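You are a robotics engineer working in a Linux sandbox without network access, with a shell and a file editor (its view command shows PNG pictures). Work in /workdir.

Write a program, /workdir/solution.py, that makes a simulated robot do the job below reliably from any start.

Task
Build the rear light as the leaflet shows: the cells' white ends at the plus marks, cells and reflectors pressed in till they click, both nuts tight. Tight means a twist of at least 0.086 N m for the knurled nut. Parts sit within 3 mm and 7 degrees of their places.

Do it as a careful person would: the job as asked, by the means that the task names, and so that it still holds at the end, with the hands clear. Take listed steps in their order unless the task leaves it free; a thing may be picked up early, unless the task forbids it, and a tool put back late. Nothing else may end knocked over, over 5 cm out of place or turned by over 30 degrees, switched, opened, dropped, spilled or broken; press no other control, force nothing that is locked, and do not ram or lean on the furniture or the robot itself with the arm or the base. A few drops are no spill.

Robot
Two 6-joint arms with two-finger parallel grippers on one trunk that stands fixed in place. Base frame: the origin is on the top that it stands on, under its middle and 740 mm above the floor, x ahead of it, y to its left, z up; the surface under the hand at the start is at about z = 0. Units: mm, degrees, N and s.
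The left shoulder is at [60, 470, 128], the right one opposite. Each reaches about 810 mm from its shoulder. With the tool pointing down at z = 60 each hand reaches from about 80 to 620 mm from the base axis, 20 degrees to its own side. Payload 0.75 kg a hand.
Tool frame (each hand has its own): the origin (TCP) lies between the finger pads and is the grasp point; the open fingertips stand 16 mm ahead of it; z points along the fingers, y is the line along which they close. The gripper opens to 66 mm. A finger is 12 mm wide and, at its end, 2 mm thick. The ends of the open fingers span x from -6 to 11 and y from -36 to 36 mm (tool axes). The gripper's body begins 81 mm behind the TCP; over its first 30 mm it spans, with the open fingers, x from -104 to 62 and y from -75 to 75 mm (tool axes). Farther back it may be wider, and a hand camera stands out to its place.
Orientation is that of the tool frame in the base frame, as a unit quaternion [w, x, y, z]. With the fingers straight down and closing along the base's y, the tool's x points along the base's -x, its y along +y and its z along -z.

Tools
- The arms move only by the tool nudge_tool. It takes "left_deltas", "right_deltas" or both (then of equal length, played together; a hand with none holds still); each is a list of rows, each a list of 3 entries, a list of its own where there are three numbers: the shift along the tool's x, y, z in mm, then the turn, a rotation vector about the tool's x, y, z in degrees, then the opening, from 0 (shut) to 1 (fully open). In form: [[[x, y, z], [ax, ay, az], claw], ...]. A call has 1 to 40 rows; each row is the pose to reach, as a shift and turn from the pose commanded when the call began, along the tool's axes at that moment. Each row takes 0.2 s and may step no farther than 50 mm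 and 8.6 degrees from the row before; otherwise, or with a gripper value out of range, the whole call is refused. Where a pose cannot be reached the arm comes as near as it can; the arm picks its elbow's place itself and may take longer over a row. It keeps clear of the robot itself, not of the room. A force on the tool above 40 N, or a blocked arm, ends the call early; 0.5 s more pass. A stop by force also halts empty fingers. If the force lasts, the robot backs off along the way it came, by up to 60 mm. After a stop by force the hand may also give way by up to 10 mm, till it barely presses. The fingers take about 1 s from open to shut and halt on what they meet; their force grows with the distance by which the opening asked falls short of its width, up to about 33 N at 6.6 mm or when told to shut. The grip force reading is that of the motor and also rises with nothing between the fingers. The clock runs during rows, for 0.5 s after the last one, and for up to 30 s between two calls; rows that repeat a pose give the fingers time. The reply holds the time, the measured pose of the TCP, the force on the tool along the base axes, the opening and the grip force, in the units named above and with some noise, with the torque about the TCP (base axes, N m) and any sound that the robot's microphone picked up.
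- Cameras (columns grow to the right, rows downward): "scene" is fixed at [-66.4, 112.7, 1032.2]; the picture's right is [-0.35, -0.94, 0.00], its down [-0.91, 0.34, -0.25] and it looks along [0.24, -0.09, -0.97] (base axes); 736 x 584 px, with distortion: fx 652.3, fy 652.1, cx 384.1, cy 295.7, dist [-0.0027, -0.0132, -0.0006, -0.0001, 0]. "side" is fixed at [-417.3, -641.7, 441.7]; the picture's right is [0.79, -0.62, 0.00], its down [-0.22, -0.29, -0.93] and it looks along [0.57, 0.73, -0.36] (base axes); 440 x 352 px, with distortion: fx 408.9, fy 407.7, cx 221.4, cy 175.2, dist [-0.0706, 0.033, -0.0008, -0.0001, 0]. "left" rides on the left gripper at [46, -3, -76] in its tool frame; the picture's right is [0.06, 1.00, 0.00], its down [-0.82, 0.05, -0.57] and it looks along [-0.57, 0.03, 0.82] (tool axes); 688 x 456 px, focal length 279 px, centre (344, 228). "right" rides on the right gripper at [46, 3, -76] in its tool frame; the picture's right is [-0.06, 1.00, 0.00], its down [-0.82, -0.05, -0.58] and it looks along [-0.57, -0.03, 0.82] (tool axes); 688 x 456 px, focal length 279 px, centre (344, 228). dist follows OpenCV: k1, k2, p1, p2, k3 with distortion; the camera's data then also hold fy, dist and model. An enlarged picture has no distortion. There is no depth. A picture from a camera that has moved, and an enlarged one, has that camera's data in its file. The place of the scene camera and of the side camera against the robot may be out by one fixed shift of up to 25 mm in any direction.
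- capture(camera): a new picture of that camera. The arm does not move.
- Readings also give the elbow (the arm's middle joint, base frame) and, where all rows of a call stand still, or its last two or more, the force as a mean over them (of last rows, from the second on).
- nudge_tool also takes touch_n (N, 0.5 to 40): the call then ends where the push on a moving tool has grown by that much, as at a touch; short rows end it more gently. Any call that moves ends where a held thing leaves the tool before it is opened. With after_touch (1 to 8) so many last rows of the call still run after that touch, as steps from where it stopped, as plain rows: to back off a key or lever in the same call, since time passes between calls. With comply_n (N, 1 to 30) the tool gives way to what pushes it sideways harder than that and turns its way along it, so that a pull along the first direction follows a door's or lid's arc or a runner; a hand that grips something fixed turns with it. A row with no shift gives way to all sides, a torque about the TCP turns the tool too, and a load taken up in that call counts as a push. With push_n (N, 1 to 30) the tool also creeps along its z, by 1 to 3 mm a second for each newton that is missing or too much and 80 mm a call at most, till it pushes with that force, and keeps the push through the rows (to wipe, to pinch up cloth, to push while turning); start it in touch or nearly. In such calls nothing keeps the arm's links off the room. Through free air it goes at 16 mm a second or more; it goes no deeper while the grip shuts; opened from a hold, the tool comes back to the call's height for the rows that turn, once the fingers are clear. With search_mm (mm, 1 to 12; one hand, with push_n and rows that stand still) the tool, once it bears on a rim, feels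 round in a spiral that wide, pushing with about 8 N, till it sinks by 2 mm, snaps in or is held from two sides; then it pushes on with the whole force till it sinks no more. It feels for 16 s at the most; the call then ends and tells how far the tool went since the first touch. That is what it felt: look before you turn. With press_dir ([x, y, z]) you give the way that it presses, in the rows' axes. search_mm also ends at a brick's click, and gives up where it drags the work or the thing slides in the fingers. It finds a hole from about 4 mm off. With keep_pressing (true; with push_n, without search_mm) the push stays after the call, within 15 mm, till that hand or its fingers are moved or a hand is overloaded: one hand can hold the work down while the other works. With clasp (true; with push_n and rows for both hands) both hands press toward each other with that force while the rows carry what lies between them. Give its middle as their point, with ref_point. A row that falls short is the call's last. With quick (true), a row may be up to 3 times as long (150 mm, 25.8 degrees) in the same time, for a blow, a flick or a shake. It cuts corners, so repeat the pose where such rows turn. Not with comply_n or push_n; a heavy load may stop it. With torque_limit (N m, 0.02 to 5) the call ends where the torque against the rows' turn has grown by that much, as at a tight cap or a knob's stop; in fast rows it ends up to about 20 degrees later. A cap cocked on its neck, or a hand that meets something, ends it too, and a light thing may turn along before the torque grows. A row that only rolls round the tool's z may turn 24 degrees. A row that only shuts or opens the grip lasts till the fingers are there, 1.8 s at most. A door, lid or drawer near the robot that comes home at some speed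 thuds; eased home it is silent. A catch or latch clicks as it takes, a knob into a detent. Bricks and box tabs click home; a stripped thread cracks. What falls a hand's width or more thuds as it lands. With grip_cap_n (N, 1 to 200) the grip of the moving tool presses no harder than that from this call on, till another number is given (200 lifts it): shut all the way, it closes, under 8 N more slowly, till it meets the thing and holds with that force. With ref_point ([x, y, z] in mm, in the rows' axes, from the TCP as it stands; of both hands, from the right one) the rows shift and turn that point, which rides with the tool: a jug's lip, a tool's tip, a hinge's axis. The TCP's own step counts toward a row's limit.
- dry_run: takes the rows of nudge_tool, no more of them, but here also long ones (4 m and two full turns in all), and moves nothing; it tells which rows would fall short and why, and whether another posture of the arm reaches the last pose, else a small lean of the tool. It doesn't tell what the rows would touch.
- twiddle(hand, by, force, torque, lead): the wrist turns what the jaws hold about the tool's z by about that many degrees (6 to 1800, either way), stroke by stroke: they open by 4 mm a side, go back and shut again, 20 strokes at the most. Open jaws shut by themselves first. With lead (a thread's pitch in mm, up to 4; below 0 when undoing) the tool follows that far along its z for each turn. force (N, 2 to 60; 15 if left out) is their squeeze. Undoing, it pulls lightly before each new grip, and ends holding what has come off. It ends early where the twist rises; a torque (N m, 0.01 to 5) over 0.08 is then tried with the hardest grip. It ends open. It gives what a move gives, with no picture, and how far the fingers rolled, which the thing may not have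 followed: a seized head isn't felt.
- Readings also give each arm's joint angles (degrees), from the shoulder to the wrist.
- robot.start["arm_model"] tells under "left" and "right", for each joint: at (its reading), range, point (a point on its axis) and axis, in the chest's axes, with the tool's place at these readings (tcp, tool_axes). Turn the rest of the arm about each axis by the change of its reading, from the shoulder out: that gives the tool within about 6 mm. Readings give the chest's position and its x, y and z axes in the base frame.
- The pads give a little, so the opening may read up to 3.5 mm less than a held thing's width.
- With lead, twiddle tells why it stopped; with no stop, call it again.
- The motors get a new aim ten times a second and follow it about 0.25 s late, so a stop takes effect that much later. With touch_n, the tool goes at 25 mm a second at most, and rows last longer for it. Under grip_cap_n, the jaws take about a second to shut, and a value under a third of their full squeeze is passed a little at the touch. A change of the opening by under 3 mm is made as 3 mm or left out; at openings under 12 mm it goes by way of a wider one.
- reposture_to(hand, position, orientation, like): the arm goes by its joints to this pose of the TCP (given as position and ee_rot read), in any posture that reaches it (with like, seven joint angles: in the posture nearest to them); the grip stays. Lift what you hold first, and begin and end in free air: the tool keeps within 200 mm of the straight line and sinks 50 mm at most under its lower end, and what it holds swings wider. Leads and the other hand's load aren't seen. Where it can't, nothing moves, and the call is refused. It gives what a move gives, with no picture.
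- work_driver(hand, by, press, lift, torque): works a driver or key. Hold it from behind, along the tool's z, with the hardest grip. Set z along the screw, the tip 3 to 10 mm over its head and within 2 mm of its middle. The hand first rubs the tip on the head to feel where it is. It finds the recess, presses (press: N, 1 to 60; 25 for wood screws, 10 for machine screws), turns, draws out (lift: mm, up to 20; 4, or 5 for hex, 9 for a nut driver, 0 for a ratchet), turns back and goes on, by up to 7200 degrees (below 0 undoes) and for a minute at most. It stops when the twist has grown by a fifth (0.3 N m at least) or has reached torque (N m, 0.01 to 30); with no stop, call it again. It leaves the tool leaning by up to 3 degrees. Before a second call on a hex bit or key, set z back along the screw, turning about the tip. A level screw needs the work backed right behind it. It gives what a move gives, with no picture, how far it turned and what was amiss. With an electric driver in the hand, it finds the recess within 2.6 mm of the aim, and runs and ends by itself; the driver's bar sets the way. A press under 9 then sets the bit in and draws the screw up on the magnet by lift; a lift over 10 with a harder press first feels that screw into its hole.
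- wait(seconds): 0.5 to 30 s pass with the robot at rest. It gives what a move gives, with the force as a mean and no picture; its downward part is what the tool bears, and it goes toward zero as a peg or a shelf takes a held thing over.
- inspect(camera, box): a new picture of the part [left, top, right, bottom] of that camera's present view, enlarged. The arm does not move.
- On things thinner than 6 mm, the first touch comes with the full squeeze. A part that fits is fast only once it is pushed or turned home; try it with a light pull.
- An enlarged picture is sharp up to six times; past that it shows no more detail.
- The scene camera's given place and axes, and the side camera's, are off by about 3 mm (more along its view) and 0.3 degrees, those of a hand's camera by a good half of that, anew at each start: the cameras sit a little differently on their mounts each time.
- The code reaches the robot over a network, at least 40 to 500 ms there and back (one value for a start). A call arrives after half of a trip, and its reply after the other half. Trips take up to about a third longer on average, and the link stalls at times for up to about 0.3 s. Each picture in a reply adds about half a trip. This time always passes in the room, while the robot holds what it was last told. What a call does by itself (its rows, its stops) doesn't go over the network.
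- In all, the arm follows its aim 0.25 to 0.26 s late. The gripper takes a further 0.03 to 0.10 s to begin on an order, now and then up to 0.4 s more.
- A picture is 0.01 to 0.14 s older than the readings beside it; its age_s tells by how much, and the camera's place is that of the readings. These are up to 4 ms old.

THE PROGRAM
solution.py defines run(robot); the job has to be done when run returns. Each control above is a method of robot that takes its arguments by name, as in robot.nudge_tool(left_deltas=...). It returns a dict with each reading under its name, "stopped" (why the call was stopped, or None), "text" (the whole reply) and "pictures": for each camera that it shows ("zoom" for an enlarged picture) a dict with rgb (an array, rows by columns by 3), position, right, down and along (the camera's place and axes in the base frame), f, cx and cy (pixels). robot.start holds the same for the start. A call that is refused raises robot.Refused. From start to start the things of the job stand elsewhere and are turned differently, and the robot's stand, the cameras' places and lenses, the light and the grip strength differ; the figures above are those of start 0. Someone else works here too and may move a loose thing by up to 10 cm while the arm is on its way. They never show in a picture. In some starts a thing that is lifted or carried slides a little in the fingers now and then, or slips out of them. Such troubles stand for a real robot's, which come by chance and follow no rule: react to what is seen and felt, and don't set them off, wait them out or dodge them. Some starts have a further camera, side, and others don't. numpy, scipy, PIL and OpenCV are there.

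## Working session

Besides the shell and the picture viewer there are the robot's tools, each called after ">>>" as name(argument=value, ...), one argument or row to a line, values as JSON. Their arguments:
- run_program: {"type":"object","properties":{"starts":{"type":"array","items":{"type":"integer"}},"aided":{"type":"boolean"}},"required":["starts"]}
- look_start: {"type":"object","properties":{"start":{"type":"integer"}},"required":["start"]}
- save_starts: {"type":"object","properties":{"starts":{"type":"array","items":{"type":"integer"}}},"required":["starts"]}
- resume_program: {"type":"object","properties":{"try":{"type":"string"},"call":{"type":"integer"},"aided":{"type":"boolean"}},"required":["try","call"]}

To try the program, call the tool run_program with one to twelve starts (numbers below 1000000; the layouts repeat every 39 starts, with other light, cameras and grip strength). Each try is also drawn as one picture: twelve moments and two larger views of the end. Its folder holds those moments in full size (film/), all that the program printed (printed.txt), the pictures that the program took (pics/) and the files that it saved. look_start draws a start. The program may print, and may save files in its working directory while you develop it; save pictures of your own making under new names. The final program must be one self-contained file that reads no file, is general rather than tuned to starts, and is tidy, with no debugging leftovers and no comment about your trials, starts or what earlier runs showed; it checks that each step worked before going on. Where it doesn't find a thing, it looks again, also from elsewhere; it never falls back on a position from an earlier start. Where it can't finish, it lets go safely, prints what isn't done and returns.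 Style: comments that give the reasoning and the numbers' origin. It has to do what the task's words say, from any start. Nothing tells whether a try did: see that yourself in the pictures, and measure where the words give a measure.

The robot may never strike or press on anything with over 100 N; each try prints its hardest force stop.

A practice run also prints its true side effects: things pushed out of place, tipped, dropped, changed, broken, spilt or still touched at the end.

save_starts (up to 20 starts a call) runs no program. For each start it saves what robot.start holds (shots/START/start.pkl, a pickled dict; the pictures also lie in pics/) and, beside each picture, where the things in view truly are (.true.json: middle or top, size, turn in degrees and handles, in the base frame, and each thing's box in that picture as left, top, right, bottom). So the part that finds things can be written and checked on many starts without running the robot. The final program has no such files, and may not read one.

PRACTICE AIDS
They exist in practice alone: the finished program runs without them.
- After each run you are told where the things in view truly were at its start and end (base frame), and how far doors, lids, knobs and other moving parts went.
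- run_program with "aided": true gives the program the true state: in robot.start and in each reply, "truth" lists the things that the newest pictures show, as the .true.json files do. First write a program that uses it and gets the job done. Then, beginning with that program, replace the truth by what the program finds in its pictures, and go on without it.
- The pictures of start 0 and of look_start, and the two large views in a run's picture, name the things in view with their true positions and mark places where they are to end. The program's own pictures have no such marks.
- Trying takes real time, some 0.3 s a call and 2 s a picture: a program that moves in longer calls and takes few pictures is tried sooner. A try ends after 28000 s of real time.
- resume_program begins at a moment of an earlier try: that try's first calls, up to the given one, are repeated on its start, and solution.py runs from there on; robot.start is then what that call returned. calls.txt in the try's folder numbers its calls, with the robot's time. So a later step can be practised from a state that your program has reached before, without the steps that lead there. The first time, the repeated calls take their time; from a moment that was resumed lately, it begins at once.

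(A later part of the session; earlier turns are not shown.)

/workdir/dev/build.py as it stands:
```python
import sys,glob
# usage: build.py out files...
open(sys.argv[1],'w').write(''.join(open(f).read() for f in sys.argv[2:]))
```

```bash
cd /workdir && ls && wc -l src/* dev/* && cat b.sh && cat src/a_base.py src/b_vision.py
```

```text
b.sh
dev
pics
runs
shots
solution.py
src
start0
      69 src/a_base.py
     344 src/b_vision.py
     203 src/c_shapes.py
     292 src/d_arm.py
     127 src/e_scene.py
     113 src/f_plan.py
     207 src/g_job.py
    7451 dev/a.png
   11956 dev/b.png
      29 dev/ba0.py
      41 dev/ba1.pkl
      11 dev/ba1.py
      29 dev/ba2.py
      15 dev/ba3.py
      34 dev/ba4.py
      37 dev/ba5.py
       3 dev/build.py
   12421 dev/c.png
      24 dev/cal1.py
      34 dev/cal2.py
      19 dev/cal3.py
    2672 dev/cal_007_start12.pkl
    2690 dev/cal_007_start29.pkl
    2701 dev/cal_007_start5.pkl
       1 dev/cams0.pkl
      46 dev/dbg.py
      20 dev/fr1.py
       9 dev/fr2.py
      24 dev/geo.py
      56 dev/head0.py
      21 dev/kin.py
      33 dev/lib0.py
    9311 dev/m0.png
    8514 dev/m12.png
    9793 dev/m16.png
    8114 dev/m20.png
    8817 dev/m24.png
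    9105 dev/m28.png
    9295 dev/m32.png
    9289 dev/m36.png
    9509 dev/m4.png
    9263 dev/m8.png
      11 dev/mo.py
      13 dev/mont.py
      12 dev/o1.txt
      12 dev/o2.txt
       5 dev/pl0.py
     140 dev/shapes_p.py
       9 dev/st1.py
       8 dev/st2.py
      12 dev/st3.py
      14 dev/st4.py
      14 dev/sv0.py
      21 dev/sv1.py
      20 dev/t1.py
      17 dev/t2.py
      17 dev/t3.py
       9 dev/t4.py
      14 dev/t5.py
    9680 dev/top0.png
    8640 dev/top1.png
      34 dev/x1.py
      11 dev/x2.py
      24 dev/x_collect.py
      24 dev/x_grip.py
  151503 total
#!/bin/sh
cd /workdir && python3 dev/build.py solution.py src/[a-z]_*.py "$@" && python3 -c "exec(open('solution.py').read())"
import functools
import itertools
import math

import cv2
import numpy as np
from scipy.spatial.transform import Rotation

# ----------------------------------------------------------------------------------------
# Geometry. Poses are 4 x 4 matrices; lengths are in mm and angles in degrees throughout.
# ----------------------------------------------------------------------------------------
EX, EY, EZ = np.eye(3)
DEG = math.pi / 180


def turn(vector):
    return cv2.Rodrigues(np.asarray(vector, float) * DEG)[0]


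def turn_vector(R):
    return Rotation.from_matrix(R).as_rotvec() / DEG


def pose(position=(0, 0, 0), R=None, yaw=0.0):
    T = np.eye(4)
    T[:3, :3] = turn(EZ * yaw) if R is None else R
    T[:3, 3] = position
    return T


def inverse(T):
    return pose(-T[:3, :3].T @ T[:3, 3], T[:3, :3].T)


def carry(T, points):
    return np.asarray(points, float) @ T[:3, :3].T + T[:3, 3]


def displaced(T, twist):
    """T shifted and turned about its own origin, both along the parent's axes."""
    return pose(T[:3, 3] + twist[:3], turn(twist[3:]) @ T[:3, :3])


def gap(T, start):
    """The twist that takes start to T."""
    return np.r_[T[:3, 3] - start[:3, 3], turn_vector(T[:3, :3] @ start[:3, :3].T)]


def heading(v):
    return math.atan2(v[1], v[0]) / DEG


def wrap(angle, period=360.0):
    return (angle + period / 2) % period - period / 2


def unit(v):
    v = np.asarray(v, float)
    return v / np.maximum(np.linalg.norm(v, axis=-1, keepdims=True), 1e-9)


def angle_between(a, b):
    return math.acos(np.clip(unit(a) @ unit(b), -1, 1)) / DEG


def norm(v):
    return float(np.linalg.norm(v))


# ----------------------------------------------------------------------------------------
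# Vision: a thing's pose is found by laying its known edges onto the edges in a picture.
# ----------------------------------------------------------------------------------------
# A tone is a mix of log R, G, B that is higher on a thing than beside it. Steps in it do not
# depend on exposure or colour cast. ANY takes a step of either sign.
ANY, LIGHT, DARK, RED, GREEN, TEAL, YELLOW, BLUE, PALE = range(9)
TONES = np.array([[0, 0, 0], [.33, .34, .33], [-.33, -.34, -.33], [1, -.7, -.3], [-.6, 1, -.4],
                  [-1, .6, .4], [.4, .6, -1], [-.5, -1.5, 2], [.2, 0, .8]], np.float32)
OUTLINE, MARK, FLANK = range(3)


class View:
    """One picture with its lens and the camera's pose as read."""

    def __init__(self, picture, hidden=()):
        self.rgb = np.asarray(picture["rgb"])
        self.f, self.centre = float(picture["f"]), np.array([picture["cx"], picture["cy"]])
        self.dist = np.array(picture.get("dist", [0] * 5), float)
        self.fy = float(picture.get("fy", self.f))
        u, _, vt = np.linalg.svd(np.array([picture[k] for k in ("right", "down", "along")], float).T)
        self.pose = pose(picture["position"], u @ vt)
        self.size = np.array(self.rgb.shape[1::-1])
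        self.smooth = cv2.GaussianBlur(self.rgb.astype(np.float32), (0, 0), 0.7)
        self.clear = np.ones(self.rgb.shape[:2], np.uint8)
        for outline in hidden:
            cv2.fillPoly(self.clear, [np.round(self.project(outline)).astype(np.int32)], 0)

    def project(self, points):
        """Pixels of points given in the camera's frame."""
        n = points[..., :2] / np.maximum(points[..., 2:], 1.0)
        if self.dist.any():
            r2 = np.minimum((n * n).sum(-1, keepdims=True), 1.5)
            n = n * (1 + self.dist[0] * r2 + self.dist[1] * r2 * r2)
        return n * [self.f, self.fy] + self.centre

    def shows(self, pixels, margin=3):
        inside = ((pixels >= margin) & (pixels < self.size - 1 - margin)).all(-1)
        at = np.clip(np.round(pixels), 0, self.size - 1).astype(int)
        return inside & (self.clear[at[..., 1], at[..., 0]] > 0)

    def colours(self, pixels):
        flat = pixels.reshape(len(pixels), -1, 2).astype(np.float32)
        found = cv2.remap(self.smooth, flat, None, cv2.INTER_LINEAR, borderMode=cv2.BORDER_REPLICATE)
        return found.reshape(pixels.shape[:-1] + (3,))


class Shape:
    """Points along a thing's edges, and boxes that stand for its bulk.

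    An OUTLINE point lies on a rounded edge between two faces and counts while just one of them
    faces the camera. A MARK is a border on one face. A FLANK lies on a cylinder's axis and
    stands for one of its two sides. Each has the direction that leads off the thing.
    """

    def __init__(self):
        self.points = np.zeros((0, 15))     # place, tangent, two normals, radius, kind, tone
        self.boxes = []

    def add(self, places, tangent, first, second, radius, kind, tone):
        rows = np.zeros((len(places), 15))
        rows[:, :3], rows[:, 3:6], rows[:, 6:9], rows[:, 9:12] = places, tangent, first, second
        rows[:, 12:] = radius, kind, tone
        self.points = np.vstack([self.points, rows])

    def line(self, a, b, first, second, kind, tone, radius=0.0, count=None):
        a, b = np.array(a, float), np.array(b, float)
        count = count or int(np.clip(round(norm(b - a) / 1.5), 2, 36))
        along = (np.arange(count)[:, None] + 0.8) / (count + 0.6)
        self.add(a + along * (b - a), unit(b - a), first, second, radius, kind, tone)

    def ring(self, centre, size, face, kind, tone, radius=0.0, count=40, hole=False):
        a = unit(np.cross(face, EY))
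        t = (np.arange(count)[:, None] + 0.5) * 2 * math.pi / count
        out = np.cos(t) * a + np.sin(t) * np.cross(face, a)
        self.add(np.array(centre) + out * (size - radius) - face * radius, np.cross(face, out), face,
                 -out if hole else out, radius, kind, tone)

    def flanks(self, a, b, size, tone, count=None):
        for side in (EX, -EX):
            self.line(a, b, side, side, FLANK, tone, size, count)

    def border(self, corners, z, kind, tone, radius=0.0, face=EZ, count=None):
        """The sides of a level polygon whose corners run anticlockwise."""
        corners = np.c_[corners, np.full(len(corners), z)]
        for a, b in zip(corners, np.roll(corners, -1, 0)):
            out = unit(np.cross(b - a, EZ))
            inward = (out + face) * radius
            self.line(a - inward, b - inward, face, out, kind, tone, radius, count)

    def band(self, corners, z, tone, count):
        """The lower end of a colour on the sides of an upright prism."""
        corners = np.c_[corners, np.full(len(corners), z)]
        for a, b in zip(corners, np.roll(corners, -1, 0)):
            self.line(a, b, unit(np.cross(b - a, EZ)), -EZ, MARK, tone, count=count)

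    def uprights(self, half_x, half_y, low, high, tone, radius, count):
        for x, y in rectangle(0, 0, half_x - radius, half_y - radius):
            self.line((x, y, low), (x, y, high), np.sign(x) * EX, np.sign(y) * EY, OUTLINE, tone, radius, count)

    def solid(self, centre, half_x, half_y, low, high):
        self.boxes.append((np.array([centre[0], centre[1], (low + high) / 2]),
                           np.array([half_x, half_y, (high - low) / 2])))

    def round_solid(self, centre, size, low, high):
        for a in (20, 45, 70):
            self.solid(centre, size * math.cos(a * DEG), size * math.sin(a * DEG), low, high)

    def join(self, other, T):
        """Takes in another shape that stands at T, square to this one."""
        rows = other.points.copy()
        rows[:, :3] = carry(T, rows[:, :3])
        rows[:, 3:12] = (rows[:, 3:12].reshape(-1, 3) @ T[:3, :3].T).reshape(-1, 9)
        rows[rows[:, 13] == FLANK, 6] = other.points[rows[:, 13] == FLANK, 6]
        self.points = np.vstack([self.points, rows])
        self.boxes += [(carry(T, centre), half) for centre, half in other.boxes]

    def distance(self, points):
        """From each point to the nearest box; below zero inside."""
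        centres, halves = np.transpose(self.boxes, (1, 0, 2))
        beyond = np.abs(points[:, None] - centres) - halves
        return (np.linalg.norm(np.maximum(beyond, 0), axis=2) + np.minimum(beyond.max(2), 0)).min(1)

    def hides(self, points, eye, margin):
        """Which of the points lie behind this shape's boxes, grown by margin, as seen from eye."""
        hidden = np.zeros(len(points), bool)
        ray = eye - points
        ray[np.abs(ray) < 1e-6] = 1e-6
        for centre, half in self.boxes:
            a, b = (centre - half - margin - points) / ray, (centre + half + margin - points) / ray
            enter, leave = np.minimum(a, b).max(1), np.maximum(a, b).min(1)
            hidden |= (enter < leave) & (enter > 0) & (enter < 1)
        return hidden

    def seen_from(self, eye):
        """Places, tangents, outward directions and tones of all points, and which of them show."""
        P = self.points
        kind, first, second = P[:, 13], P[:, 6:9], P[:, 9:12]
        sight = unit(eye - P[:, :3])
        a, b = (sight * first).sum(1), (sight * second).sum(1)
        across = unit(np.cross(P[:, 3:6], sight))
        lean = np.where((kind == MARK)[:, None], second, first + second)
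        sign = np.where(kind == FLANK, first[:, 0], np.sign((across * lean).sum(1)))
        out = across * sign[:, None]
        places = P[:, :3] + out * P[:, 12:13]
        shown = np.where(kind == MARK, a > 0.15, (kind == FLANK) | (a * b < 0))
        return places, P[:, 3:6], out, P[:, 14].astype(int), shown & ~self.hides(places, eye, 0.2)


def rectangle(x, y, half_x, half_y):
    return np.array([[1, 1], [-1, 1], [-1, -1], [1, -1]]) * [half_x, half_y] + [x, y]


def visible_edges(shape, T, view, others=()):
    """Edge points of the shape, at T in the camera's frame, that the view should show."""
    places, tangents, out, tones, shown = shape.seen_from(inverse(T)[:3, 3])
    points = carry(T, places)
    for other, where in others:
        back = inverse(where)
        shown &= ~other.hides(carry(back, points), back[:3, 3], 0.8)
    pixels = view.project(points)
    shown &= view.shows(pixels) & (points[:, 2] > 20)
    index = np.flatnonzero(shown)
    points, pixels = points[index], pixels[index]
    along = unit(view.project(points + 0.1 * tangents[index] @ T[:3, :3].T) - pixels)
    normals = along[:, ::-1] * [1, -1]
    outward = view.project(points + 0.1 * out[index] @ T[:3, :3].T) - pixels
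    normals *= np.where((normals * outward).sum(1, keepdims=True) < 0, -1, 1)
    return places[index], pixels, normals, tones[index], index


def edge_profiles(view, pixels, normals, tones, reach):
    """How much each place within reach pixels across an edge looks like it (0 to 1), and the step."""
    steps = np.arange(-reach - 2, reach + 3)[None, :, None, None]
    beside = np.array([-1.5, 0, 1.5])[None, None, :, None]
    n = normals[:, None, None, :]
    rgb = view.colours(pixels[:, None, None, :] + n * steps + n[..., ::-1] * [1, -1] * beside).mean(2)
    size = np.linalg.norm(rgb[:, :-2] - rgb[:, 2:], axis=2)
    log = np.log(rgb + 20)                   # the 20 keeps the grain in dark places small
    drop = log[:, :-2] - log[:, 2:]
    signed = np.einsum("nkc,nc->nk", drop, TONES[tones])
    signed = np.where((tones == ANY)[:, None], np.linalg.norm(drop, axis=2) * 0.6, signed)
    signed = np.maximum(signed - 0.02, 0)
    return signed / (signed + 0.12), size


def find_edges(view, pixels, normals, tones, reach):
    """For each point, the offset of the best edge along its normal and that edge's quality."""
    quality, size = edge_profiles(view, pixels, normals, tones, reach)
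    before, here, after = size[:, :-2], size[:, 1:-1], size[:, 2:]
    offsets = np.arange(-reach, reach + 1)
    score = quality[:, 1:-1] * ((here >= before) & (here > after))
    best = (score * np.exp(-0.7 * (offsets / reach) ** 2)).argmax(1)
    at = np.arange(len(best)), best
    fine = 0.5 * (before[at] - after[at]) / np.minimum(before[at] - 2 * here[at] + after[at], -1e-6)
    return offsets[best] + np.clip(fine, -0.5, 0.5), score[at]


def freedom(frame, shifts, turns, origin):
    """Twists (columns) of a thing at origin when frame shifts and turns along its own axes by these sizes."""
    R, lever = frame[:3, :3], origin - frame[:3, 3]
    columns = [np.r_[R[:, k] * s, 0, 0, 0] for k, s in enumerate(shifts) if s]
    columns += [np.r_[np.cross(R[:, k], lever) * s * DEG, R[:, k] * s] for k, s in enumerate(turns) if s]
    return np.array(columns).T


def pixel_slopes(view, T, places, normals):
    """Pixels along each normal per unit of a twist of T."""
    points = carry(T, places)
    z = points[:, 2:]
    slope = np.c_[normals, -(normals * points[:, :2] / z).sum(1)] * view.f / z
    return np.c_[slope, np.cross(points - T[:3, 3], slope) * DEG]


class Fit:
    """A pose in the camera's frame with its covariance, the share and number of edge points that
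    agree with it, and how many standard deviations it lies from what was expected."""

    def __init__(self, T, share=0.0, count=0, strain=0.0, information=0.0):
        self.pose, self.share, self.count, self.strain = T, share, count, strain
        # Neighbouring points err alike, so they count for a quarter each.
        self.covariance = np.linalg.inv(information / 4 + np.eye(6) * 1e-4)


def refine(shape, T, views, free, others=(), reach=6, start=None):
    """Gauss-Newton on the edges; free holds the twists, of one standard deviation each, that T may take."""
    z = np.zeros(free.shape[1]) if start is None else np.array(start, float)
    fit = Fit(T)
    for width in (reach, reach, reach * 0.6, reach * 0.4, 2, 2):
        width = int(max(width, 2))
        now = displaced(T, free @ z)
        slopes, offsets, weights = [], [], []
        for view in views:
            places, pixels, normals, tones, _ = visible_edges(shape, now, view, others)
            if len(places):
                offset, quality = find_edges(view, pixels, normals, tones, width)
                slopes.append(pixel_slopes(view, now, places, normals))
                offsets.append(offset)
                weights.append(quality)
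        if sum(map(len, offsets)) < 8:
            return Fit(T)
        slopes, e, quality = np.vstack(slopes), np.concatenate(offsets), np.concatenate(weights)
        J, step = slopes @ free, np.zeros_like(z)
        for scale in np.geomspace(max(width * 0.5, 1.0), max(width * 0.15, 0.6), 5):
            w = quality / (1 + ((e - J @ step) / scale) ** 2) ** 2 / max(scale, 1.0) ** 2
            H = J.T @ (J * w[:, None]) + np.eye(len(z))
            step = np.linalg.solve(H, J.T @ (w * e) - z)
        z += step
        agree = (np.abs(e - J @ step) < 1.2) & (quality > 0.25)
        fit = Fit(displaced(T, free @ z), agree.mean(), int(agree.sum()), norm(z), slopes.T @ (slopes * w[:, None]))
    return fit


def gradients(rgb, width):
    """The fall of log colour over so many pixels, to the right and downward."""
    log = cv2.GaussianBlur(np.log(rgb + 20), (0, 0), width * 0.4)
    return cv2.Sobel(log, -1, 1, 0, scale=-width / 8), cv2.Sobel(log, -1, 0, 1, scale=-width / 8)


def likeness(drop, tone):
    """From -1 to 1: how much a fall of log colour is like an edge of this tone."""
    signed = np.linalg.norm(drop, axis=-1) * 0.6 if tone == ANY else drop @ TONES[tone]
    return signed / (np.abs(signed) + 0.12)


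def search(shape, T, views, free, others=(), keep=4):
    """Like refine, but from afar: slides the edges over the first view and refines the best matches."""
    view = views[0]
    places, pixels, normals, tones, _ = visible_edges(shape, T, view, others)
    if len(places) < 8:
        return Fit(T)
    every = max(1, len(places) // 130)
    places, pixels, normals, tones = places[::every], pixels[::every], normals[::every], tones[::every]
    moves = np.concatenate([pixel_slopes(view, T, places, np.tile(n, (len(places), 1))) @ free
                            for n in np.eye(2)])
    _, spread, axes = np.linalg.svd(moves / math.sqrt(len(places)), full_matrices=False)
    if spread[0] < 2.0:
        return refine(shape, T, views, free, others)
    # A grid out to 2.7 standard deviations along the directions that move the edges most.
    pitch = 3.0
    while np.prod(2 * np.floor(2.7 * spread / pitch) + 1) > 30000:
        pitch *= 1.15
    ranges = [np.arange(-(2.7 * s // pitch), 2.7 * s // pitch + 1) * pitch / max(s, 1e-6) for s in spread]
    grid = np.stack(np.meshgrid(*ranges), -1).reshape(-1, len(spread))
    grid = grid[np.linalg.norm(grid, axis=1) < 3.2] @ axes
    shifted = (moves @ grid.T).reshape(2, len(places), -1) + pixels.T[:, :, None]
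    x, y = (np.clip(np.round(shifted[k]), 0, view.size[k] - 1).astype(int) for k in (0, 1))
    window = np.s_[y.min():y.max() + 1, x.min():x.max() + 1]
    (gx, gy), clear = gradients(view.smooth[window], pitch), view.clear[window]
    x, y, score = x - x.min(), y - y.min(), np.zeros(len(grid))
    for i, (n, tone) in enumerate(zip(normals, tones)):
        score += likeness(gx[y[i], x[i]] * n[0] + gy[y[i], x[i]] * n[1], tone) * clear[y[i], x[i]]
    score = score / len(places) - 0.006 * (grid ** 2).sum(1)
    fits = []
    for _ in range(keep):
        best = score.argmax()
        if score[best] < 0:
            break
        fits.append(refine(shape, T, views, free, others, max(6, 1.5 * pitch), grid[best]))
        score[np.linalg.norm((grid - grid[best]) @ axes.T * spread, axis=1) < 1.7 * pitch] = -1
    return max(fits, key=lambda fit: fit.share * fit.count * (fit.strain < 7), default=Fit(T))




def from_above(view, camera, centre, half, pitch):
    """A square of a level plane, as a camera at the same point would show it looking straight down."""
    count = 2 * math.ceil(half / pitch) + 1
    fine = math.ceil(pitch)
    steps = (np.arange(count * fine) - (count * fine - 1) / 2) * pitch / fine
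    points = carry(inverse(camera), centre + steps[None, :, None] * EX - steps[:, None, None] * EY)
    pixels = view.project(points)
    rgb = cv2.resize(view.colours(pixels), (count, count), interpolation=cv2.INTER_AREA)
    eye = camera[:3, 3] - centre
    flat = View(dict(rgb=rgb, f=eye[2] / pitch, cx=count // 2 + eye[0] / pitch, cy=count // 2 - eye[1] / pitch,
                     position=camera[:3, 3], right=EX, down=-EY, along=-EZ))
    shown = (view.shows(pixels) & (points[..., 2] > 20))[::fine, ::fine]
    return flat, cv2.erode(shown.astype(np.uint8), np.ones((3, 3)))


def likely_poses(shape, height, yaws, pitch, view, camera, middle, half):
    """Slides the shape, standing at this height, over a square of the table. Gives (score, pose) pairs."""
    size = np.linalg.norm(shape.points[:, :2], axis=1).max()
    centre = np.array([*middle, (shape.points[:, 2].max() + shape.points[:, 2].min()) / 2 + height])
    flat, shown = from_above(view, camera, centre, half + 1.2 * size + 20, pitch)
    if not shown.any():
        return []
    gx, gy = (g * shown[..., None] for g in gradients(flat.rgb, 2.0))
    n, maps, scores = math.ceil(half / pitch), {}, []
    for yaw in yaws:
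        T = inverse(flat.pose) @ pose((*middle, height), yaw=yaw)
        _, pixels, normals, tones, _ = visible_edges(shape, T, flat)
        every = max(1, len(pixels) // 60)
        pixels = np.clip(np.round(pixels[::every]), n, len(shown) - n - 1).astype(int)
        total = np.zeros((2 * n + 1, 2 * n + 1), np.float32)
        for (x, y), normal, tone in zip(pixels, normals[::every], tones[::every]):
            key = tone, round(heading(normal) / 22.5) % 16
            if key not in maps:
                maps[key] = likeness(gx * math.cos(key[1] * 22.5 * DEG) + gy * math.sin(key[1] * 22.5 * DEG), tone)
            total += maps[key][y - n:y + n + 1, x - n:x + n + 1]
        scores.append(total / max(len(pixels), 1))
    best, turned = np.max(scores, 0), np.argmax(scores, 0)
    peaks = (best == cv2.dilate(best, np.ones((7, 7)))) & (best > 0.15)
    return [(best[i, j], pose((middle[0] + (j - n) * pitch, middle[1] - (i - n) * pitch, height), yaw=yaws[turned[i, j]]))
            for i, j in zip(*np.nonzero(peaks))]
```

```bash
cd /workdir && cat src/c_shapes.py
```

```text
# ----------------------------------------------------------------------------------------
# The things. All sizes were measured in enlarged camera pictures. The holder's frame stands on
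# the table under the middle of the housing, x toward the plus marks and y along its length.
# A part's frame lies in the middle of its underside, a cell's in the middle of its axis.
# ----------------------------------------------------------------------------------------
FLOOR_Z, WALL_Z, STUD_Z = 30.5, 36.1, 64.7
CELL_Y, STUD_Y, FRAME_Y = 38.0, 61.0, 33.0
TIP_Z = 16.2                                 # the fingertips, ahead of the TCP


def hexagon(x, y, size):
    t = np.arange(6) * 60 * DEG
    return np.c_[x + size * np.cos(t), y + size * np.sin(t)]


def holder_shape():
    shape = Shape()
    shape.border(rectangle(0, 0, 55, 105), 12, OUTLINE, BLUE, 1.2, count=30)
    shape.border(rectangle(0, 0, 29, 72), WALL_Z, OUTLINE, DARK, 0.5, count=24)
    shape.solid((0, 0), 55, 105, 0, 10.5)
    shape.solid((0, 0), 29, 72, 12, 26)
    a, w = 3.3, 1.14
    plus = np.array([(a, -w), (a, w), (w, w), (w, a), (-w, a), (-w, w), (-a, w), (-a, -w), (-w, -w),
                     (-w, -a), (w, -a), (w, -w)])
    for s in (1, -1):
        for t in (1, -1):                    # bolts, cell clips and contact tabs
            shape.border(hexagon(44 * t, 94 * s, 5.75), 16.2, OUTLINE, LIGHT, 0.3, count=3)
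            shape.solid((44 * t, 94 * s), 4.5, 4.5, 12, 15.5)
            for u in (9.1, -9.1):
                shape.solid((19.5 * t, CELL_Y * s + u), 3, 1.5, 26, 37.5)
            shape.solid((26 * t, CELL_Y * s), 0.5, 5, 26, 40.5)
        shape.solid((28 * s, 0), 1, 72, 26, WALL_Z)
        shape.solid((0, 71 * s), 29, 1, 26, WALL_Z)
        shape.border(rectangle(0, CELL_Y * s, 17.08, 4.65), 30.7, MARK, LIGHT, count=12)
        shape.border(rectangle(-13.1, CELL_Y * s, 0.85, 2.73), 30.7, MARK, DARK, count=2)
        shape.border(plus + [13.3, CELL_Y * s], 30.7, MARK, RED, count=1)
        shape.border(rectangle(0, 80.15 * s, 11.6, 7.55), 31.2, OUTLINE, LIGHT, 0.4, count=8)
        shape.solid((0, 80.15 * s), 11.3, 7.2, 12, 30.5)
        shape.solid((0, 80.15 * s), 4.5, 4.5, 31, 34)
        shape.flanks((0, STUD_Y * s, 42), (0, STUD_Y * s, 63), 2.5, ANY, count=12)
        shape.ring((0, STUD_Y * s, STUD_Z), 1.5, EZ, OUTLINE, ANY, count=10)
        shape.solid((0, STUD_Y * s), 2.5, 2.5, 26, STUD_Z)
        shape.solid((0, STUD_Y * s), 5, 5, 26, 35)
        shape.flanks((16, 11 * s, 30), (16, 11 * s, 37), 2, DARK, count=5)
        shape.solid((16, 11 * s), 2, 2, 26, 40)
    return shape


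def tray_shape():
    shape = Shape()
    shape.border(rectangle(0, 0, 34, 50), 6, OUTLINE, RED, count=20)
    shape.band(rectangle(0, 0, 34, 50), 0, RED, 20)
    shape.solid((0, 0), 34, 50, 0, 6)
    for x in (20, -20):                      # the nubs that keep a cell from rolling
        for y in (-31.7, -16.3, 16.3, 31.7):
            shape.solid((x, y), 3, 1.5, 6, 9.5)
    return shape


def leaflet_shape():
    """The lower part of the leaflet's card. Its frame lies in the middle of the foot, x away from the robot."""
    shape = Shape()
    slope = np.array([math.sin(35 * DEG), 0, math.cos(35 * DEG)])
    face = np.cross(slope, EY)
    shape.line((0, -210, 2), (0, 210, 2), face, -slope, MARK, PALE, count=36)
    for s in (1, -1):
        shape.line((0, 210 * s, 2), slope * 90 + (0, 210 * s, 2), face, s * EY, MARK, PALE, count=12)
    for z in range(0, 270, 15):
        shape.solid((0.35 * z + 105, 0), 95 - 0.35 * z, 209, z, z + 15)
    return shape


def robot_shape():
    """The mast, which leans backward, and the arms' feet, about the base frame's origin."""
    shape = Shape()
    for size, top in ((52, 42), (44, 62), (34, 95)):
        shape.round_solid((0, 0), size, 0, top)
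    for z in range(95, 400, 30):
        shape.solid((-0.35 * (z - 80), 0), 25, 20, z, z + 30)
    for s in (1, -1):
        shape.round_solid((60, 470 * s), 108, 0, 22)
        shape.round_solid((60, 470 * s), 66, 0, 160)
    shape.points = np.zeros((1, 15))
    return shape


def board_shape():
    shape = Shape()
    outline = rectangle(0, 0, 23, 17)
    shape.border(outline, 8.6, OUTLINE, GREEN, 0.35, count=20)
    shape.band(outline, 7.6, GREEN, 20)
    shape.border(outline, 0, OUTLINE, ANY, 0.4, -EZ, count=8)
    for s in (1, -1):
        shape.ring((16, 11 * s, 8.6), 2.9, EZ, OUTLINE, ANY, count=16, hole=True)
        shape.ring((16, 11 * s, 7.6), 2.6, EZ, MARK, GREEN, count=12, hole=True)
    shape.ring((0, 0, 8.6), 4.45, -EZ, OUTLINE, PALE, count=20)
    shape.ring((0, 0, 12.6), 4.45, EZ, OUTLINE, PALE, count=20)
    shape.border(rectangle(-18.3, 9.2, 2.5, 4), 9.9, OUTLINE, DARK, count=4)
    shape.border(rectangle(-18.3, -10, 2.5, 3), 9.9, OUTLINE, DARK, count=4)
    shape.solid((0, 0), 23, 17, 0, 7.5)
    shape.solid((0, 0), 3.2, 3.2, 7.5, 14)
    return shape


def cup_shape(near=False):
    """The cup is a mirror: its sides look like the table, and its rim is pale but for a gripper near it."""
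    shape = Shape()
    shape.ring((0, 0, 10.5), 12, EZ, MARK, ANY if near else PALE, count=64)
    if near:
        shape.ring((0, 0, 10.5), 10.9, EZ, MARK, ANY, count=56)
    shape.ring((0, 0, 0), 12, -EZ, OUTLINE, ANY, count=16)
    shape.round_solid((0, 0), 11.6, 0, 10.2)
    return shape


def cell_shape():
    """The white end lies toward x."""
    shape = Shape()
    shape.flanks(-24 * EX, 12 * EX, 7, TEAL, 24)
    shape.flanks(13.5 * EX, 24 * EX, 7.15, PALE, 8)
    shape.ring(-25 * EX, 7, -EX, OUTLINE, TEAL, 0.8, 30)
    shape.ring(25 * EX, 7.15, EX, OUTLINE, PALE, 0.8, 30)
    t = (np.arange(30)[:, None] + 0.5) * 12 * DEG
    out = np.cos(t) * EY + np.sin(t) * EZ
    shape.add(12.75 * EX + 7.1 * out, np.cross(EX, out), out, EX, 0, MARK, TEAL)
    for a in (20, 45, 70):
        shape.solid((0, 0), 24.5, 6.6 * math.cos(a * DEG), -6.6 * math.sin(a * DEG), 6.6 * math.sin(a * DEG))
    return shape


def cover_shape():
    shape = Shape()
    outline = rectangle(0, 0, 29, 72)
    shape.border(outline, 19.3, OUTLINE, RED, 0.4, count=30)
    shape.border(outline, 0, OUTLINE, RED, 0.3, -EZ, count=30)
    shape.uprights(29, 72, 1, 19, RED, 0.4, 8)
    shape.ring((0, 0, 19.3), 12.5, EZ, MARK, ANY, count=24)
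    for s in (1, -1):
        shape.ring((0, STUD_Y * s, 19.3), 3.2, EZ, OUTLINE, ANY, count=20, hole=True)
        shape.border(rectangle(0, FRAME_Y * s, 24.4, 17.2), 20, OUTLINE, ANY, count=8)
        shape.border(rectangle(0, FRAME_Y * s, 23, 15.1)[::-1], 20, OUTLINE, ANY, count=8)
    shape.solid((0, 0), 29, 72, 0, 19.3)
    return shape


def nut_shape():
    shape = Shape()
    shape.ring((0, 0, 11), 8.8, EZ, OUTLINE, YELLOW, count=48)
    shape.ring((0, 0, 0), 8.8, -EZ, OUTLINE, YELLOW, count=40)
    shape.flanks(0.5 * EZ, 10.5 * EZ, 9.0, YELLOW, 10)
    shape.ring((0, 0, 11), 2.85, EZ, MARK, LIGHT, count=30, hole=True)
    shape.round_solid((0, 0), 8.5, 0, 10.7)
    return shape


def reflector_shape():
    shape = Shape()
    outline = rectangle(0, 0, 22, 14.4)
    shape.border(outline, 9.7, OUTLINE, RED, 0.8, count=20)
    shape.band(outline, 3.5, RED, 20)
    shape.border(rectangle(0, 0, 22.5, 14.9), 0, OUTLINE, DARK, 0.5, -EZ, count=12)
    shape.uprights(22, 14.4, 4, 9, RED, 0.6, 4)
    shape.solid((0, 0), 22, 14.4, 0, 9.7)
    return shape


def fingers_shape(opening):
    """The edges of both fingers that face the hand camera, in the tool's frame."""
    shape = Shape()
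    for s in (1, -1):
        def at(x, y, z):
            return x, s * (opening / 2 + y), z
        shape.line(at(8.5, 0.05, TIP_Z), at(-1.2, 0.05, TIP_Z), -EZ, -s * EY, MARK, DARK, count=10)
        shape.line(at(-1.2, 0.05, TIP_Z), at(-15.7, 3.9, -25), -EZ, -EX, MARK, DARK, count=24)
        shape.line(at(8.5, 1.65, TIP_Z), at(15.3, 18.4, -20), -EZ, EZ, MARK, DARK, count=24)
    return shape


def finger_outlines(opening):
    """What the fingers hide from the hand camera, with a margin of about 1 mm."""
    outline = np.array([(10, -0.8, 17.5), (10, 2.8, 17.5), (17, 19.5, -20), (24, 30, -42), (24, 90, -42),
                        (-60, 90, -42), (-75, 4, -45), (-17, 2.6, -25), (-2.2, -0.8, TIP_Z)])
    return [(outline + [0, opening / 2, 0]) * [1, s, 1] for s in (1, -1)]


@functools.cache
def finger_points(opening):
    """Points all over the outside of both fingers, up to 60 mm behind their tips."""
    points = []
    for up in (0, 3, 6, 10, 14, 19, 24, 30, 36, 44, 52, 60):
        thick = 1.8 + 0.463 * min(up, 45)
        for x in np.linspace(-1.2 - 0.35 * up, 8.5 + 0.19 * up, 4 + up // 8):
            points += [(x, s * (opening / 2 + y), TIP_Z - up) for s in (1, -1) for y in (0.3, thick)]
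    return np.array(points)


def body_points():
    """The gripper's body and its camera, by the figures in the robot's description."""
    x, y = np.meshgrid(np.linspace(-104, 62, 8), np.linspace(-75, 75, 7))
    box = [np.c_[x.ravel(), y.ravel(), np.full(x.size, z)] for z in (-81, -115)]
    camera = [(x, y, z) for x, z in ((30, -78), (66, -58), (82, -80)) for y in (-22, 0, 22)]
    return np.vstack(box + [camera])
```

```bash
cd /workdir && cat src/d_arm.py
```

```text
# ----------------------------------------------------------------------------------------
# The arms. The joints run from the shoulder to the wrist's roll; side is 1 (left) or -1.
# ----------------------------------------------------------------------------------------
UPPER_ARM, FOREARM, HAND = np.array([60.0, 0, 300]), 300.0, 199.6       # from start["arm_model"]
JOINT_LOW = np.array([-170, -100, 28, -170, 8, -168])       # a little inside the joints' ranges,
JOINT_HIGH = np.array([170, 68, 170, 170, 122, 168])        # and clear of a straight elbow or wrist
FULL_OPENING = 66.0
DOWN = np.diag([-1.0, 1, -1])


class Trouble(Exception):
    """A step did not go as it should."""


def shoulder(side):
    return np.array([60.0, 470 * side, 128])


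def chain(q, side):
    """The tool's pose, and its twist per degree of each joint."""
    R, at = np.eye(3), shoulder(side)
    axes, points = [], []
    links = (0 * EZ, UPPER_ARM, FOREARM * EZ, 0 * EZ, 0 * EZ, HAND * EZ)
    for angle, axis, link in zip(q, (-side * EZ, EY, EY, -side * EZ, EY, -side * EZ), links):
        axes.append(R @ axis)
        points.append(at)
        R = R @ turn(axis * angle)
        at = at + R @ link
    return pose(at, R), np.c_[np.cross(axes, at - np.array(points)) * DEG, axes].T


def joints_for(T, side):
    """The joints for a tool pose, elbow up. Out of reach, the elbow comes out straight."""
    wrist = T[:3, 3] - HAND * T[:3, 2] - shoulder(side)
    upper, kink = norm(UPPER_ARM), heading(UPPER_ARM[::-2])
    bend = math.acos(np.clip((wrist @ wrist - upper ** 2 - FOREARM ** 2) / (2 * upper * FOREARM), -1, 1))
    lean = heading((wrist[2], norm(wrist[:2])))
    lean -= heading((upper + FOREARM * math.cos(bend), FOREARM * math.sin(bend)))
    W = (turn(EZ * heading(wrist)) @ turn(EY * (lean + bend / DEG))).T @ T[:3, :3]
    return np.array([-side * heading(wrist), lean - kink, kink + bend / DEG, -side * heading(W[:2, 2]),
                     angle_between(W[:, 2], EZ), -side * heading((-W[2, 0], W[2, 1]))])


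def camera_mount(side):
    """The hand camera in the tool's frame, as the robot's data have it."""
    axes = [[.0599 * side, .9982, 0], [-.8168, .049 * side, -.5748], [-.5737, .0344 * side, .8183]]
    return pose((46.5, -2.75 * side, -76.1), Rotation.from_matrix(np.transpose(axes)).as_matrix())


class Calibration:
    """Where the fingers truly are for given joint readings, learnt from sightings of the holder.

    The unknowns are each joint's zero, the shift and tilt of the arm's foot, and the shift and
    tilt of the fingers on the wrist.
    """
    SPREAD = np.array([1.5, 1, 1, 3, 2.5, 2.5, 12, 12, 3, 0.25, 0.25, 0.4, 0.3, 0.7, 0.15, 0.15])
    FLOOR = np.diag([0.2, 0.2, 0.2, 0.05, 0.05, 0.05]) ** 2        # what this model leaves unexplained

    def __init__(self, side):
        self.side = side
        self.values = np.zeros(len(self.SPREAD))
        self.covariance = np.diag(self.SPREAD ** 2)
        self.sightings = []

    def predict(self, q):
        """The tool's true pose, and its twist per unit of each unknown."""
        v = self.values
        middle = pose((250, 0, 0))           # the foot tilts about the middle of the work
        foot = displaced(middle, np.r_[v[6:11], 0]) @ inverse(middle)
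        T, J = chain(q + v[:6], self.side)
        T = foot @ T @ pose(v[11:14], turn(np.r_[v[14:], 0]))
        moves = [freedom(frame, (1, 1, 1), (1, 1, 0), T[:3, 3]) for frame in (middle, T)]
        return T, np.c_[J, moves[0], moves[1]]

    def joints(self, T, rounds=3):
        q = joints_for(T, self.side) - self.values[:6]
        for _ in range(rounds):
            model = chain(q + self.values[:6], self.side)[0]
            q = joints_for(model @ inverse(self.predict(q)[0]) @ T, self.side) - self.values[:6]
        return np.r_[q[:5], wrap(q[5])]

    def learn(self, q, T, covariance):
        self.sightings.append((q, T, np.linalg.inv(covariance + self.FLOOR)))
        for _ in range(2):
            H, b = np.diag(self.SPREAD ** -2.0), -self.values / self.SPREAD ** 2
            for joints, seen, weight in self.sightings:
                expected, J = self.predict(joints)
                miss = gap(seen, expected)
                weight = weight / max(1.0, miss @ weight @ miss / 40) if seen is not T else weight
                H, b = H + J.T @ weight @ J, b + J.T @ weight @ miss
            self.covariance = np.linalg.inv(H)
            self.values = self.values + self.covariance @ b


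class Arm:
    """Moves one arm's fingers to true poses, in spite of its soft, sticking joints."""

    def __init__(self, robot, name):
        self.robot, self.name = robot, name
        self.side = 1 if name == "left" else -1
        self.calibration = Calibration(self.side)
        self.mount = camera_mount(self.side)
        self.read(robot.start)
        self.command, self.in_step = self.q.copy(), False
        self.claw = self.opening / FULL_OPENING
        self.learnt_lag = np.zeros((2, 6))
        self.load = self.held = self.lens = None     # what the fingers hold, and its pose in the tool's frame

    def read(self, reply):
        # The angles come rounded to 0.1 degrees, about 1 mm at the tool; its position is finer.
        q = np.delete(reply[self.name + "_joint angles"], 2)
        T, J = chain(q, self.side)
        miss = np.array(reply[self.name + "_position"]) - T[:3, 3]
        self.q = q + np.linalg.solve(J[:3].T @ J[:3] + 3 * np.eye(6), J[:3].T @ miss)
        self.opening = float(reply[self.name + "_opening"])
        self.force = np.array(reply.get(self.name + "_mean force", reply[self.name + "_ft_force"]))
        self.reply = reply

    @property
    def tool(self):
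        return self.calibration.predict(self.q)[0]

    @property
    def camera(self):
        return self.tool @ self.mount

    def effort(self, T):
        """0 for a comfortable pose, more near a straight elbow or the wrist's stop, infinite out of reach."""
        q = self.calibration.joints(T, rounds=1)
        if (q < JOINT_LOW).any() or (q > JOINT_HIGH).any():
            return math.inf
        return max(0, 52 - q[2]) * 0.25 + max(0, abs(q[5]) - 135) * 0.05

    def within_reach(self, T):
        """T, drawn toward the shoulder as far as the elbow needs."""
        toward = np.r_[unit(shoulder(self.side)[:2] - T[:2, 3]), 0, 0, 0, 0]
        for _ in range(30):
            if self.calibration.joints(T, rounds=1)[2] > JOINT_LOW[2]:
                break
            T = displaced(T, toward * 6)
        return T

    def lag(self, q):
        """How far the joints stop from their command when they come rising (row 0) or falling."""
        reach = norm((chain(q, self.side)[0] @ [0, 0, -HAND, 1])[:2] - shoulder(self.side)[:2])
        return np.array([[-0.15, 0.3, 0.05, -0.2, -0.2, -0.25], [0.15, reach / 260, 0.95, 0.2, 0.2, 0.25]])

    def way_through(self, commands, step, turn_step=7.5):
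        """Poses on straight lines through these joint commands. The tool turns as the joints do."""
        poses, last = [], self.command
        for q in commands:
            a, b = chain(last, self.side)[0], chain(q, self.side)[0]
            turning = np.abs([[-1, 0, 0, 0, 0, 1], [0, 0, 0, 1, 0, 0], [0, 1, 1, 0, 1, 0]] @ (q - last)).sum()
            count = max(1, math.ceil(norm(b[:3, 3] - a[:3, 3]) / step), math.ceil(turning / turn_step))
            for t in np.arange(1, count + 1) / count:
                R = chain(last + t * (q - last), self.side)[0][:3, :3]
                poses.append(pose(a[:3, 3] + t * (b[:3, 3] - a[:3, 3]), R))
            last = q
        return poses

    def rows(self, start, poses):
        moves = [inverse(start) @ T for T in poses]
        return {self.name + "_deltas": [[T[:3, 3].tolist(), turn_vector(T[:3, :3]).tolist(), self.claw] for T in moves]}

    def allows(self, *poses):
        """Whether the robot, which keeps clear of itself, would go to the last of these poses."""
        way = self.way_through([self.calibration.joints(T) for T in poses], 150, 30)
        reply = self.robot.dry_run(**self.rows(chain(self.command, self.side)[0], way))
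        return "every row is in reach" in reply["text"]

    def send(self, commands, opening=None, step=25.0, hold=0, **options):
        """Plays the way through these joint commands. False if it was cut short."""
        self.claw = self.claw if opening is None else float(np.clip(opening / FULL_OPENING, 0, 1))
        start, poses = chain(self.command, self.side)[0], self.way_through(commands, step)
        poses += poses[-1:] * hold
        while poses:
            part, poses = poses[:40], poses[40:]
            self.read(self.robot.nudge_tool(**self.rows(start, part), **options))
            if self.reply["stopped"]:
                self.lose_step()
                return False
            start = part[-1]
        self.command = commands[-1]
        return True

    def set_fingers(self, opening, **options):
        return self.send([self.command], opening, **options)

    def lose_step(self):
        """The robot has set its command itself; take it to lie amid the joints' play."""
        self.command, self.in_step = self.q - self.lag(self.q).mean(0), False

    def get_in_step(self):
        """Rows count from the last command, so that has to be known. For free air only."""
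        T = chain(self.command, self.side)[0]
        self.read(self.robot.reposture_to(
            hand=self.name, position=T[:3, 3].tolist(), like=np.insert(self.command, 2, 0).tolist(),
            orientation=np.roll(Rotation.from_matrix(T[:3, :3]).as_quat(), 1).tolist()))
        self.in_step = True

    def go(self, *poses, **options):
        """Through these true poses, each joint's command set ahead by what that joint will lag."""
        commands, last, command = [], self.q, self.command
        for T in poses:
            q = self.calibration.joints(T)
            falling, moving = (q < last).astype(int), np.abs(q - last) > 0.035
            lag = (self.lag(q) + self.learnt_lag)[falling, range(6)]
            command = np.where(moving, q - lag, command)
            commands.append(command)
            last = q
        done = self.send(commands, **options)
        if done:
            self.learnt_lag[falling, range(6)] += np.clip(self.q - q, -0.5, 0.5) * moving
            self.learnt_lag = np.clip(self.learnt_lag, -0.7, 0.7)
        return done

    def sink(self, depth, **options):
        """Moves the command straight down and leaves everything else about it as it is."""
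        T = chain(self.command, self.side)[0]
        J = chain(self.q + self.calibration.values[:6], self.side)[1]
        way = chain(self.q, self.side)[1] @ np.linalg.solve(J, [0, 0, -depth, 0, 0, 0])
        q = joints_for(displaced(T, np.r_[way[:3], 0, 0, 0]), self.side)
        return self.send([self.command + wrap(q - self.command)], **options)

    def miss(self, T, point):
        """How far a point of the tool is from where T has it: sideways, upward, and the angle."""
        now = self.tool
        off = carry(now, point) - carry(T, point)
        return norm(off[:2]), off[2], norm(gap(now, T)[3:])

    def come_down(self, T, point, tolerance, tries=5):
        """Lowers the tool through free air to T, till the point is within tolerance of the plumb line.

        The joints stick when they turn back, so each correction goes with a step down.
        """
        for attempt in range(tries):
            self.go(raised(T, 15), raised(T, 10), step=8)
            for height in (7.5, 5, 2.5, 0):
                aside, above, angle = self.miss(T, point)
                if aside < 0.7 * tolerance and angle < 0.8:
                    self.sink(above, step=5)
                    break
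                self.go(raised(T, height))
            aside, above, angle = self.miss(T, point)
            if aside < tolerance * (1 + 0.15 * attempt) and angle < 1.3 and abs(above) < 1.8:
                return True
        return False

    def look(self, points=None):
        """A picture from the hand's camera, enlarged to show these points (camera's frame) if any."""
        if points is None:
            picture = self.robot.capture(camera=self.name)["pictures"][self.name]
        else:
            pixels, size = self.lens.project(points), self.lens.size
            share = np.clip(((np.ptp(pixels, axis=0) + 50) / size).max(), 0.36, 1)
            corner = np.clip((pixels.min(0) + pixels.max(0) - share * size) / 2, 0, size * (1 - share))
            box = [int(v) for v in (*corner, *(corner + share * size))]
            picture = self.robot.inspect(camera=self.name, box=box)["pictures"]["zoom"]
        view = View(picture, [carry(inverse(self.mount), o) for o in finger_outlines(self.opening)])
        self.q = self.q + wrap(joints_for(view.pose @ inverse(camera_mount(self.side)), self.side) - self.q)
        return view

    def find_mount(self):
        """The camera sits a little off its place; the edges of the open fingers tell how."""
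        self.lens = View(self.robot.capture(camera=self.name)["pictures"][self.name])
        seen = inverse(camera_mount(self.side))
        free = freedom(np.eye(4), (1.5, 1.5, 2), (0.15, 0.15, 0.15), seen[:3, 3])
        fit = search(fingers_shape(self.opening), seen, [self.lens], free)
        if fit.share > 0.6:
            self.mount = inverse(fit.pose)
        return fit.share > 0.6

    def sight(self, view, shape, T, play=None, others=()):
        """Fits a shape that is expected at T and learns from it where the arm is. play holds the twists
        (camera's frame) by which the thing itself may be off. Gives the fit."""
        tool, J = self.calibration.predict(self.q)
        camera = tool @ self.mount
        seen = inverse(camera) @ T
        effect = -freedom(inverse(camera) @ pose(tool[:3, 3]), (1, 1, 1), (1, 1, 1), seen[:3, 3])
        doubt = np.linalg.cholesky(J @ self.calibration.covariance @ J.T + 4 * Calibration.FLOOR)
        play = np.zeros((6, 1)) if play is None else play
        fit = search(shape, seen, [view], np.c_[effect @ doubt, play], others)
        if fit.share > 0.45 and fit.count > 30:
            back = np.linalg.inv(effect)
            self.calibration.learn(self.q.copy(), displaced(tool, back @ gap(fit.pose, seen)),
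                                   back @ (fit.covariance + play @ play.T) @ back.T)
        return fit


def raised(T, height):
    return displaced(T, [0, 0, height, 0, 0, 0])
```

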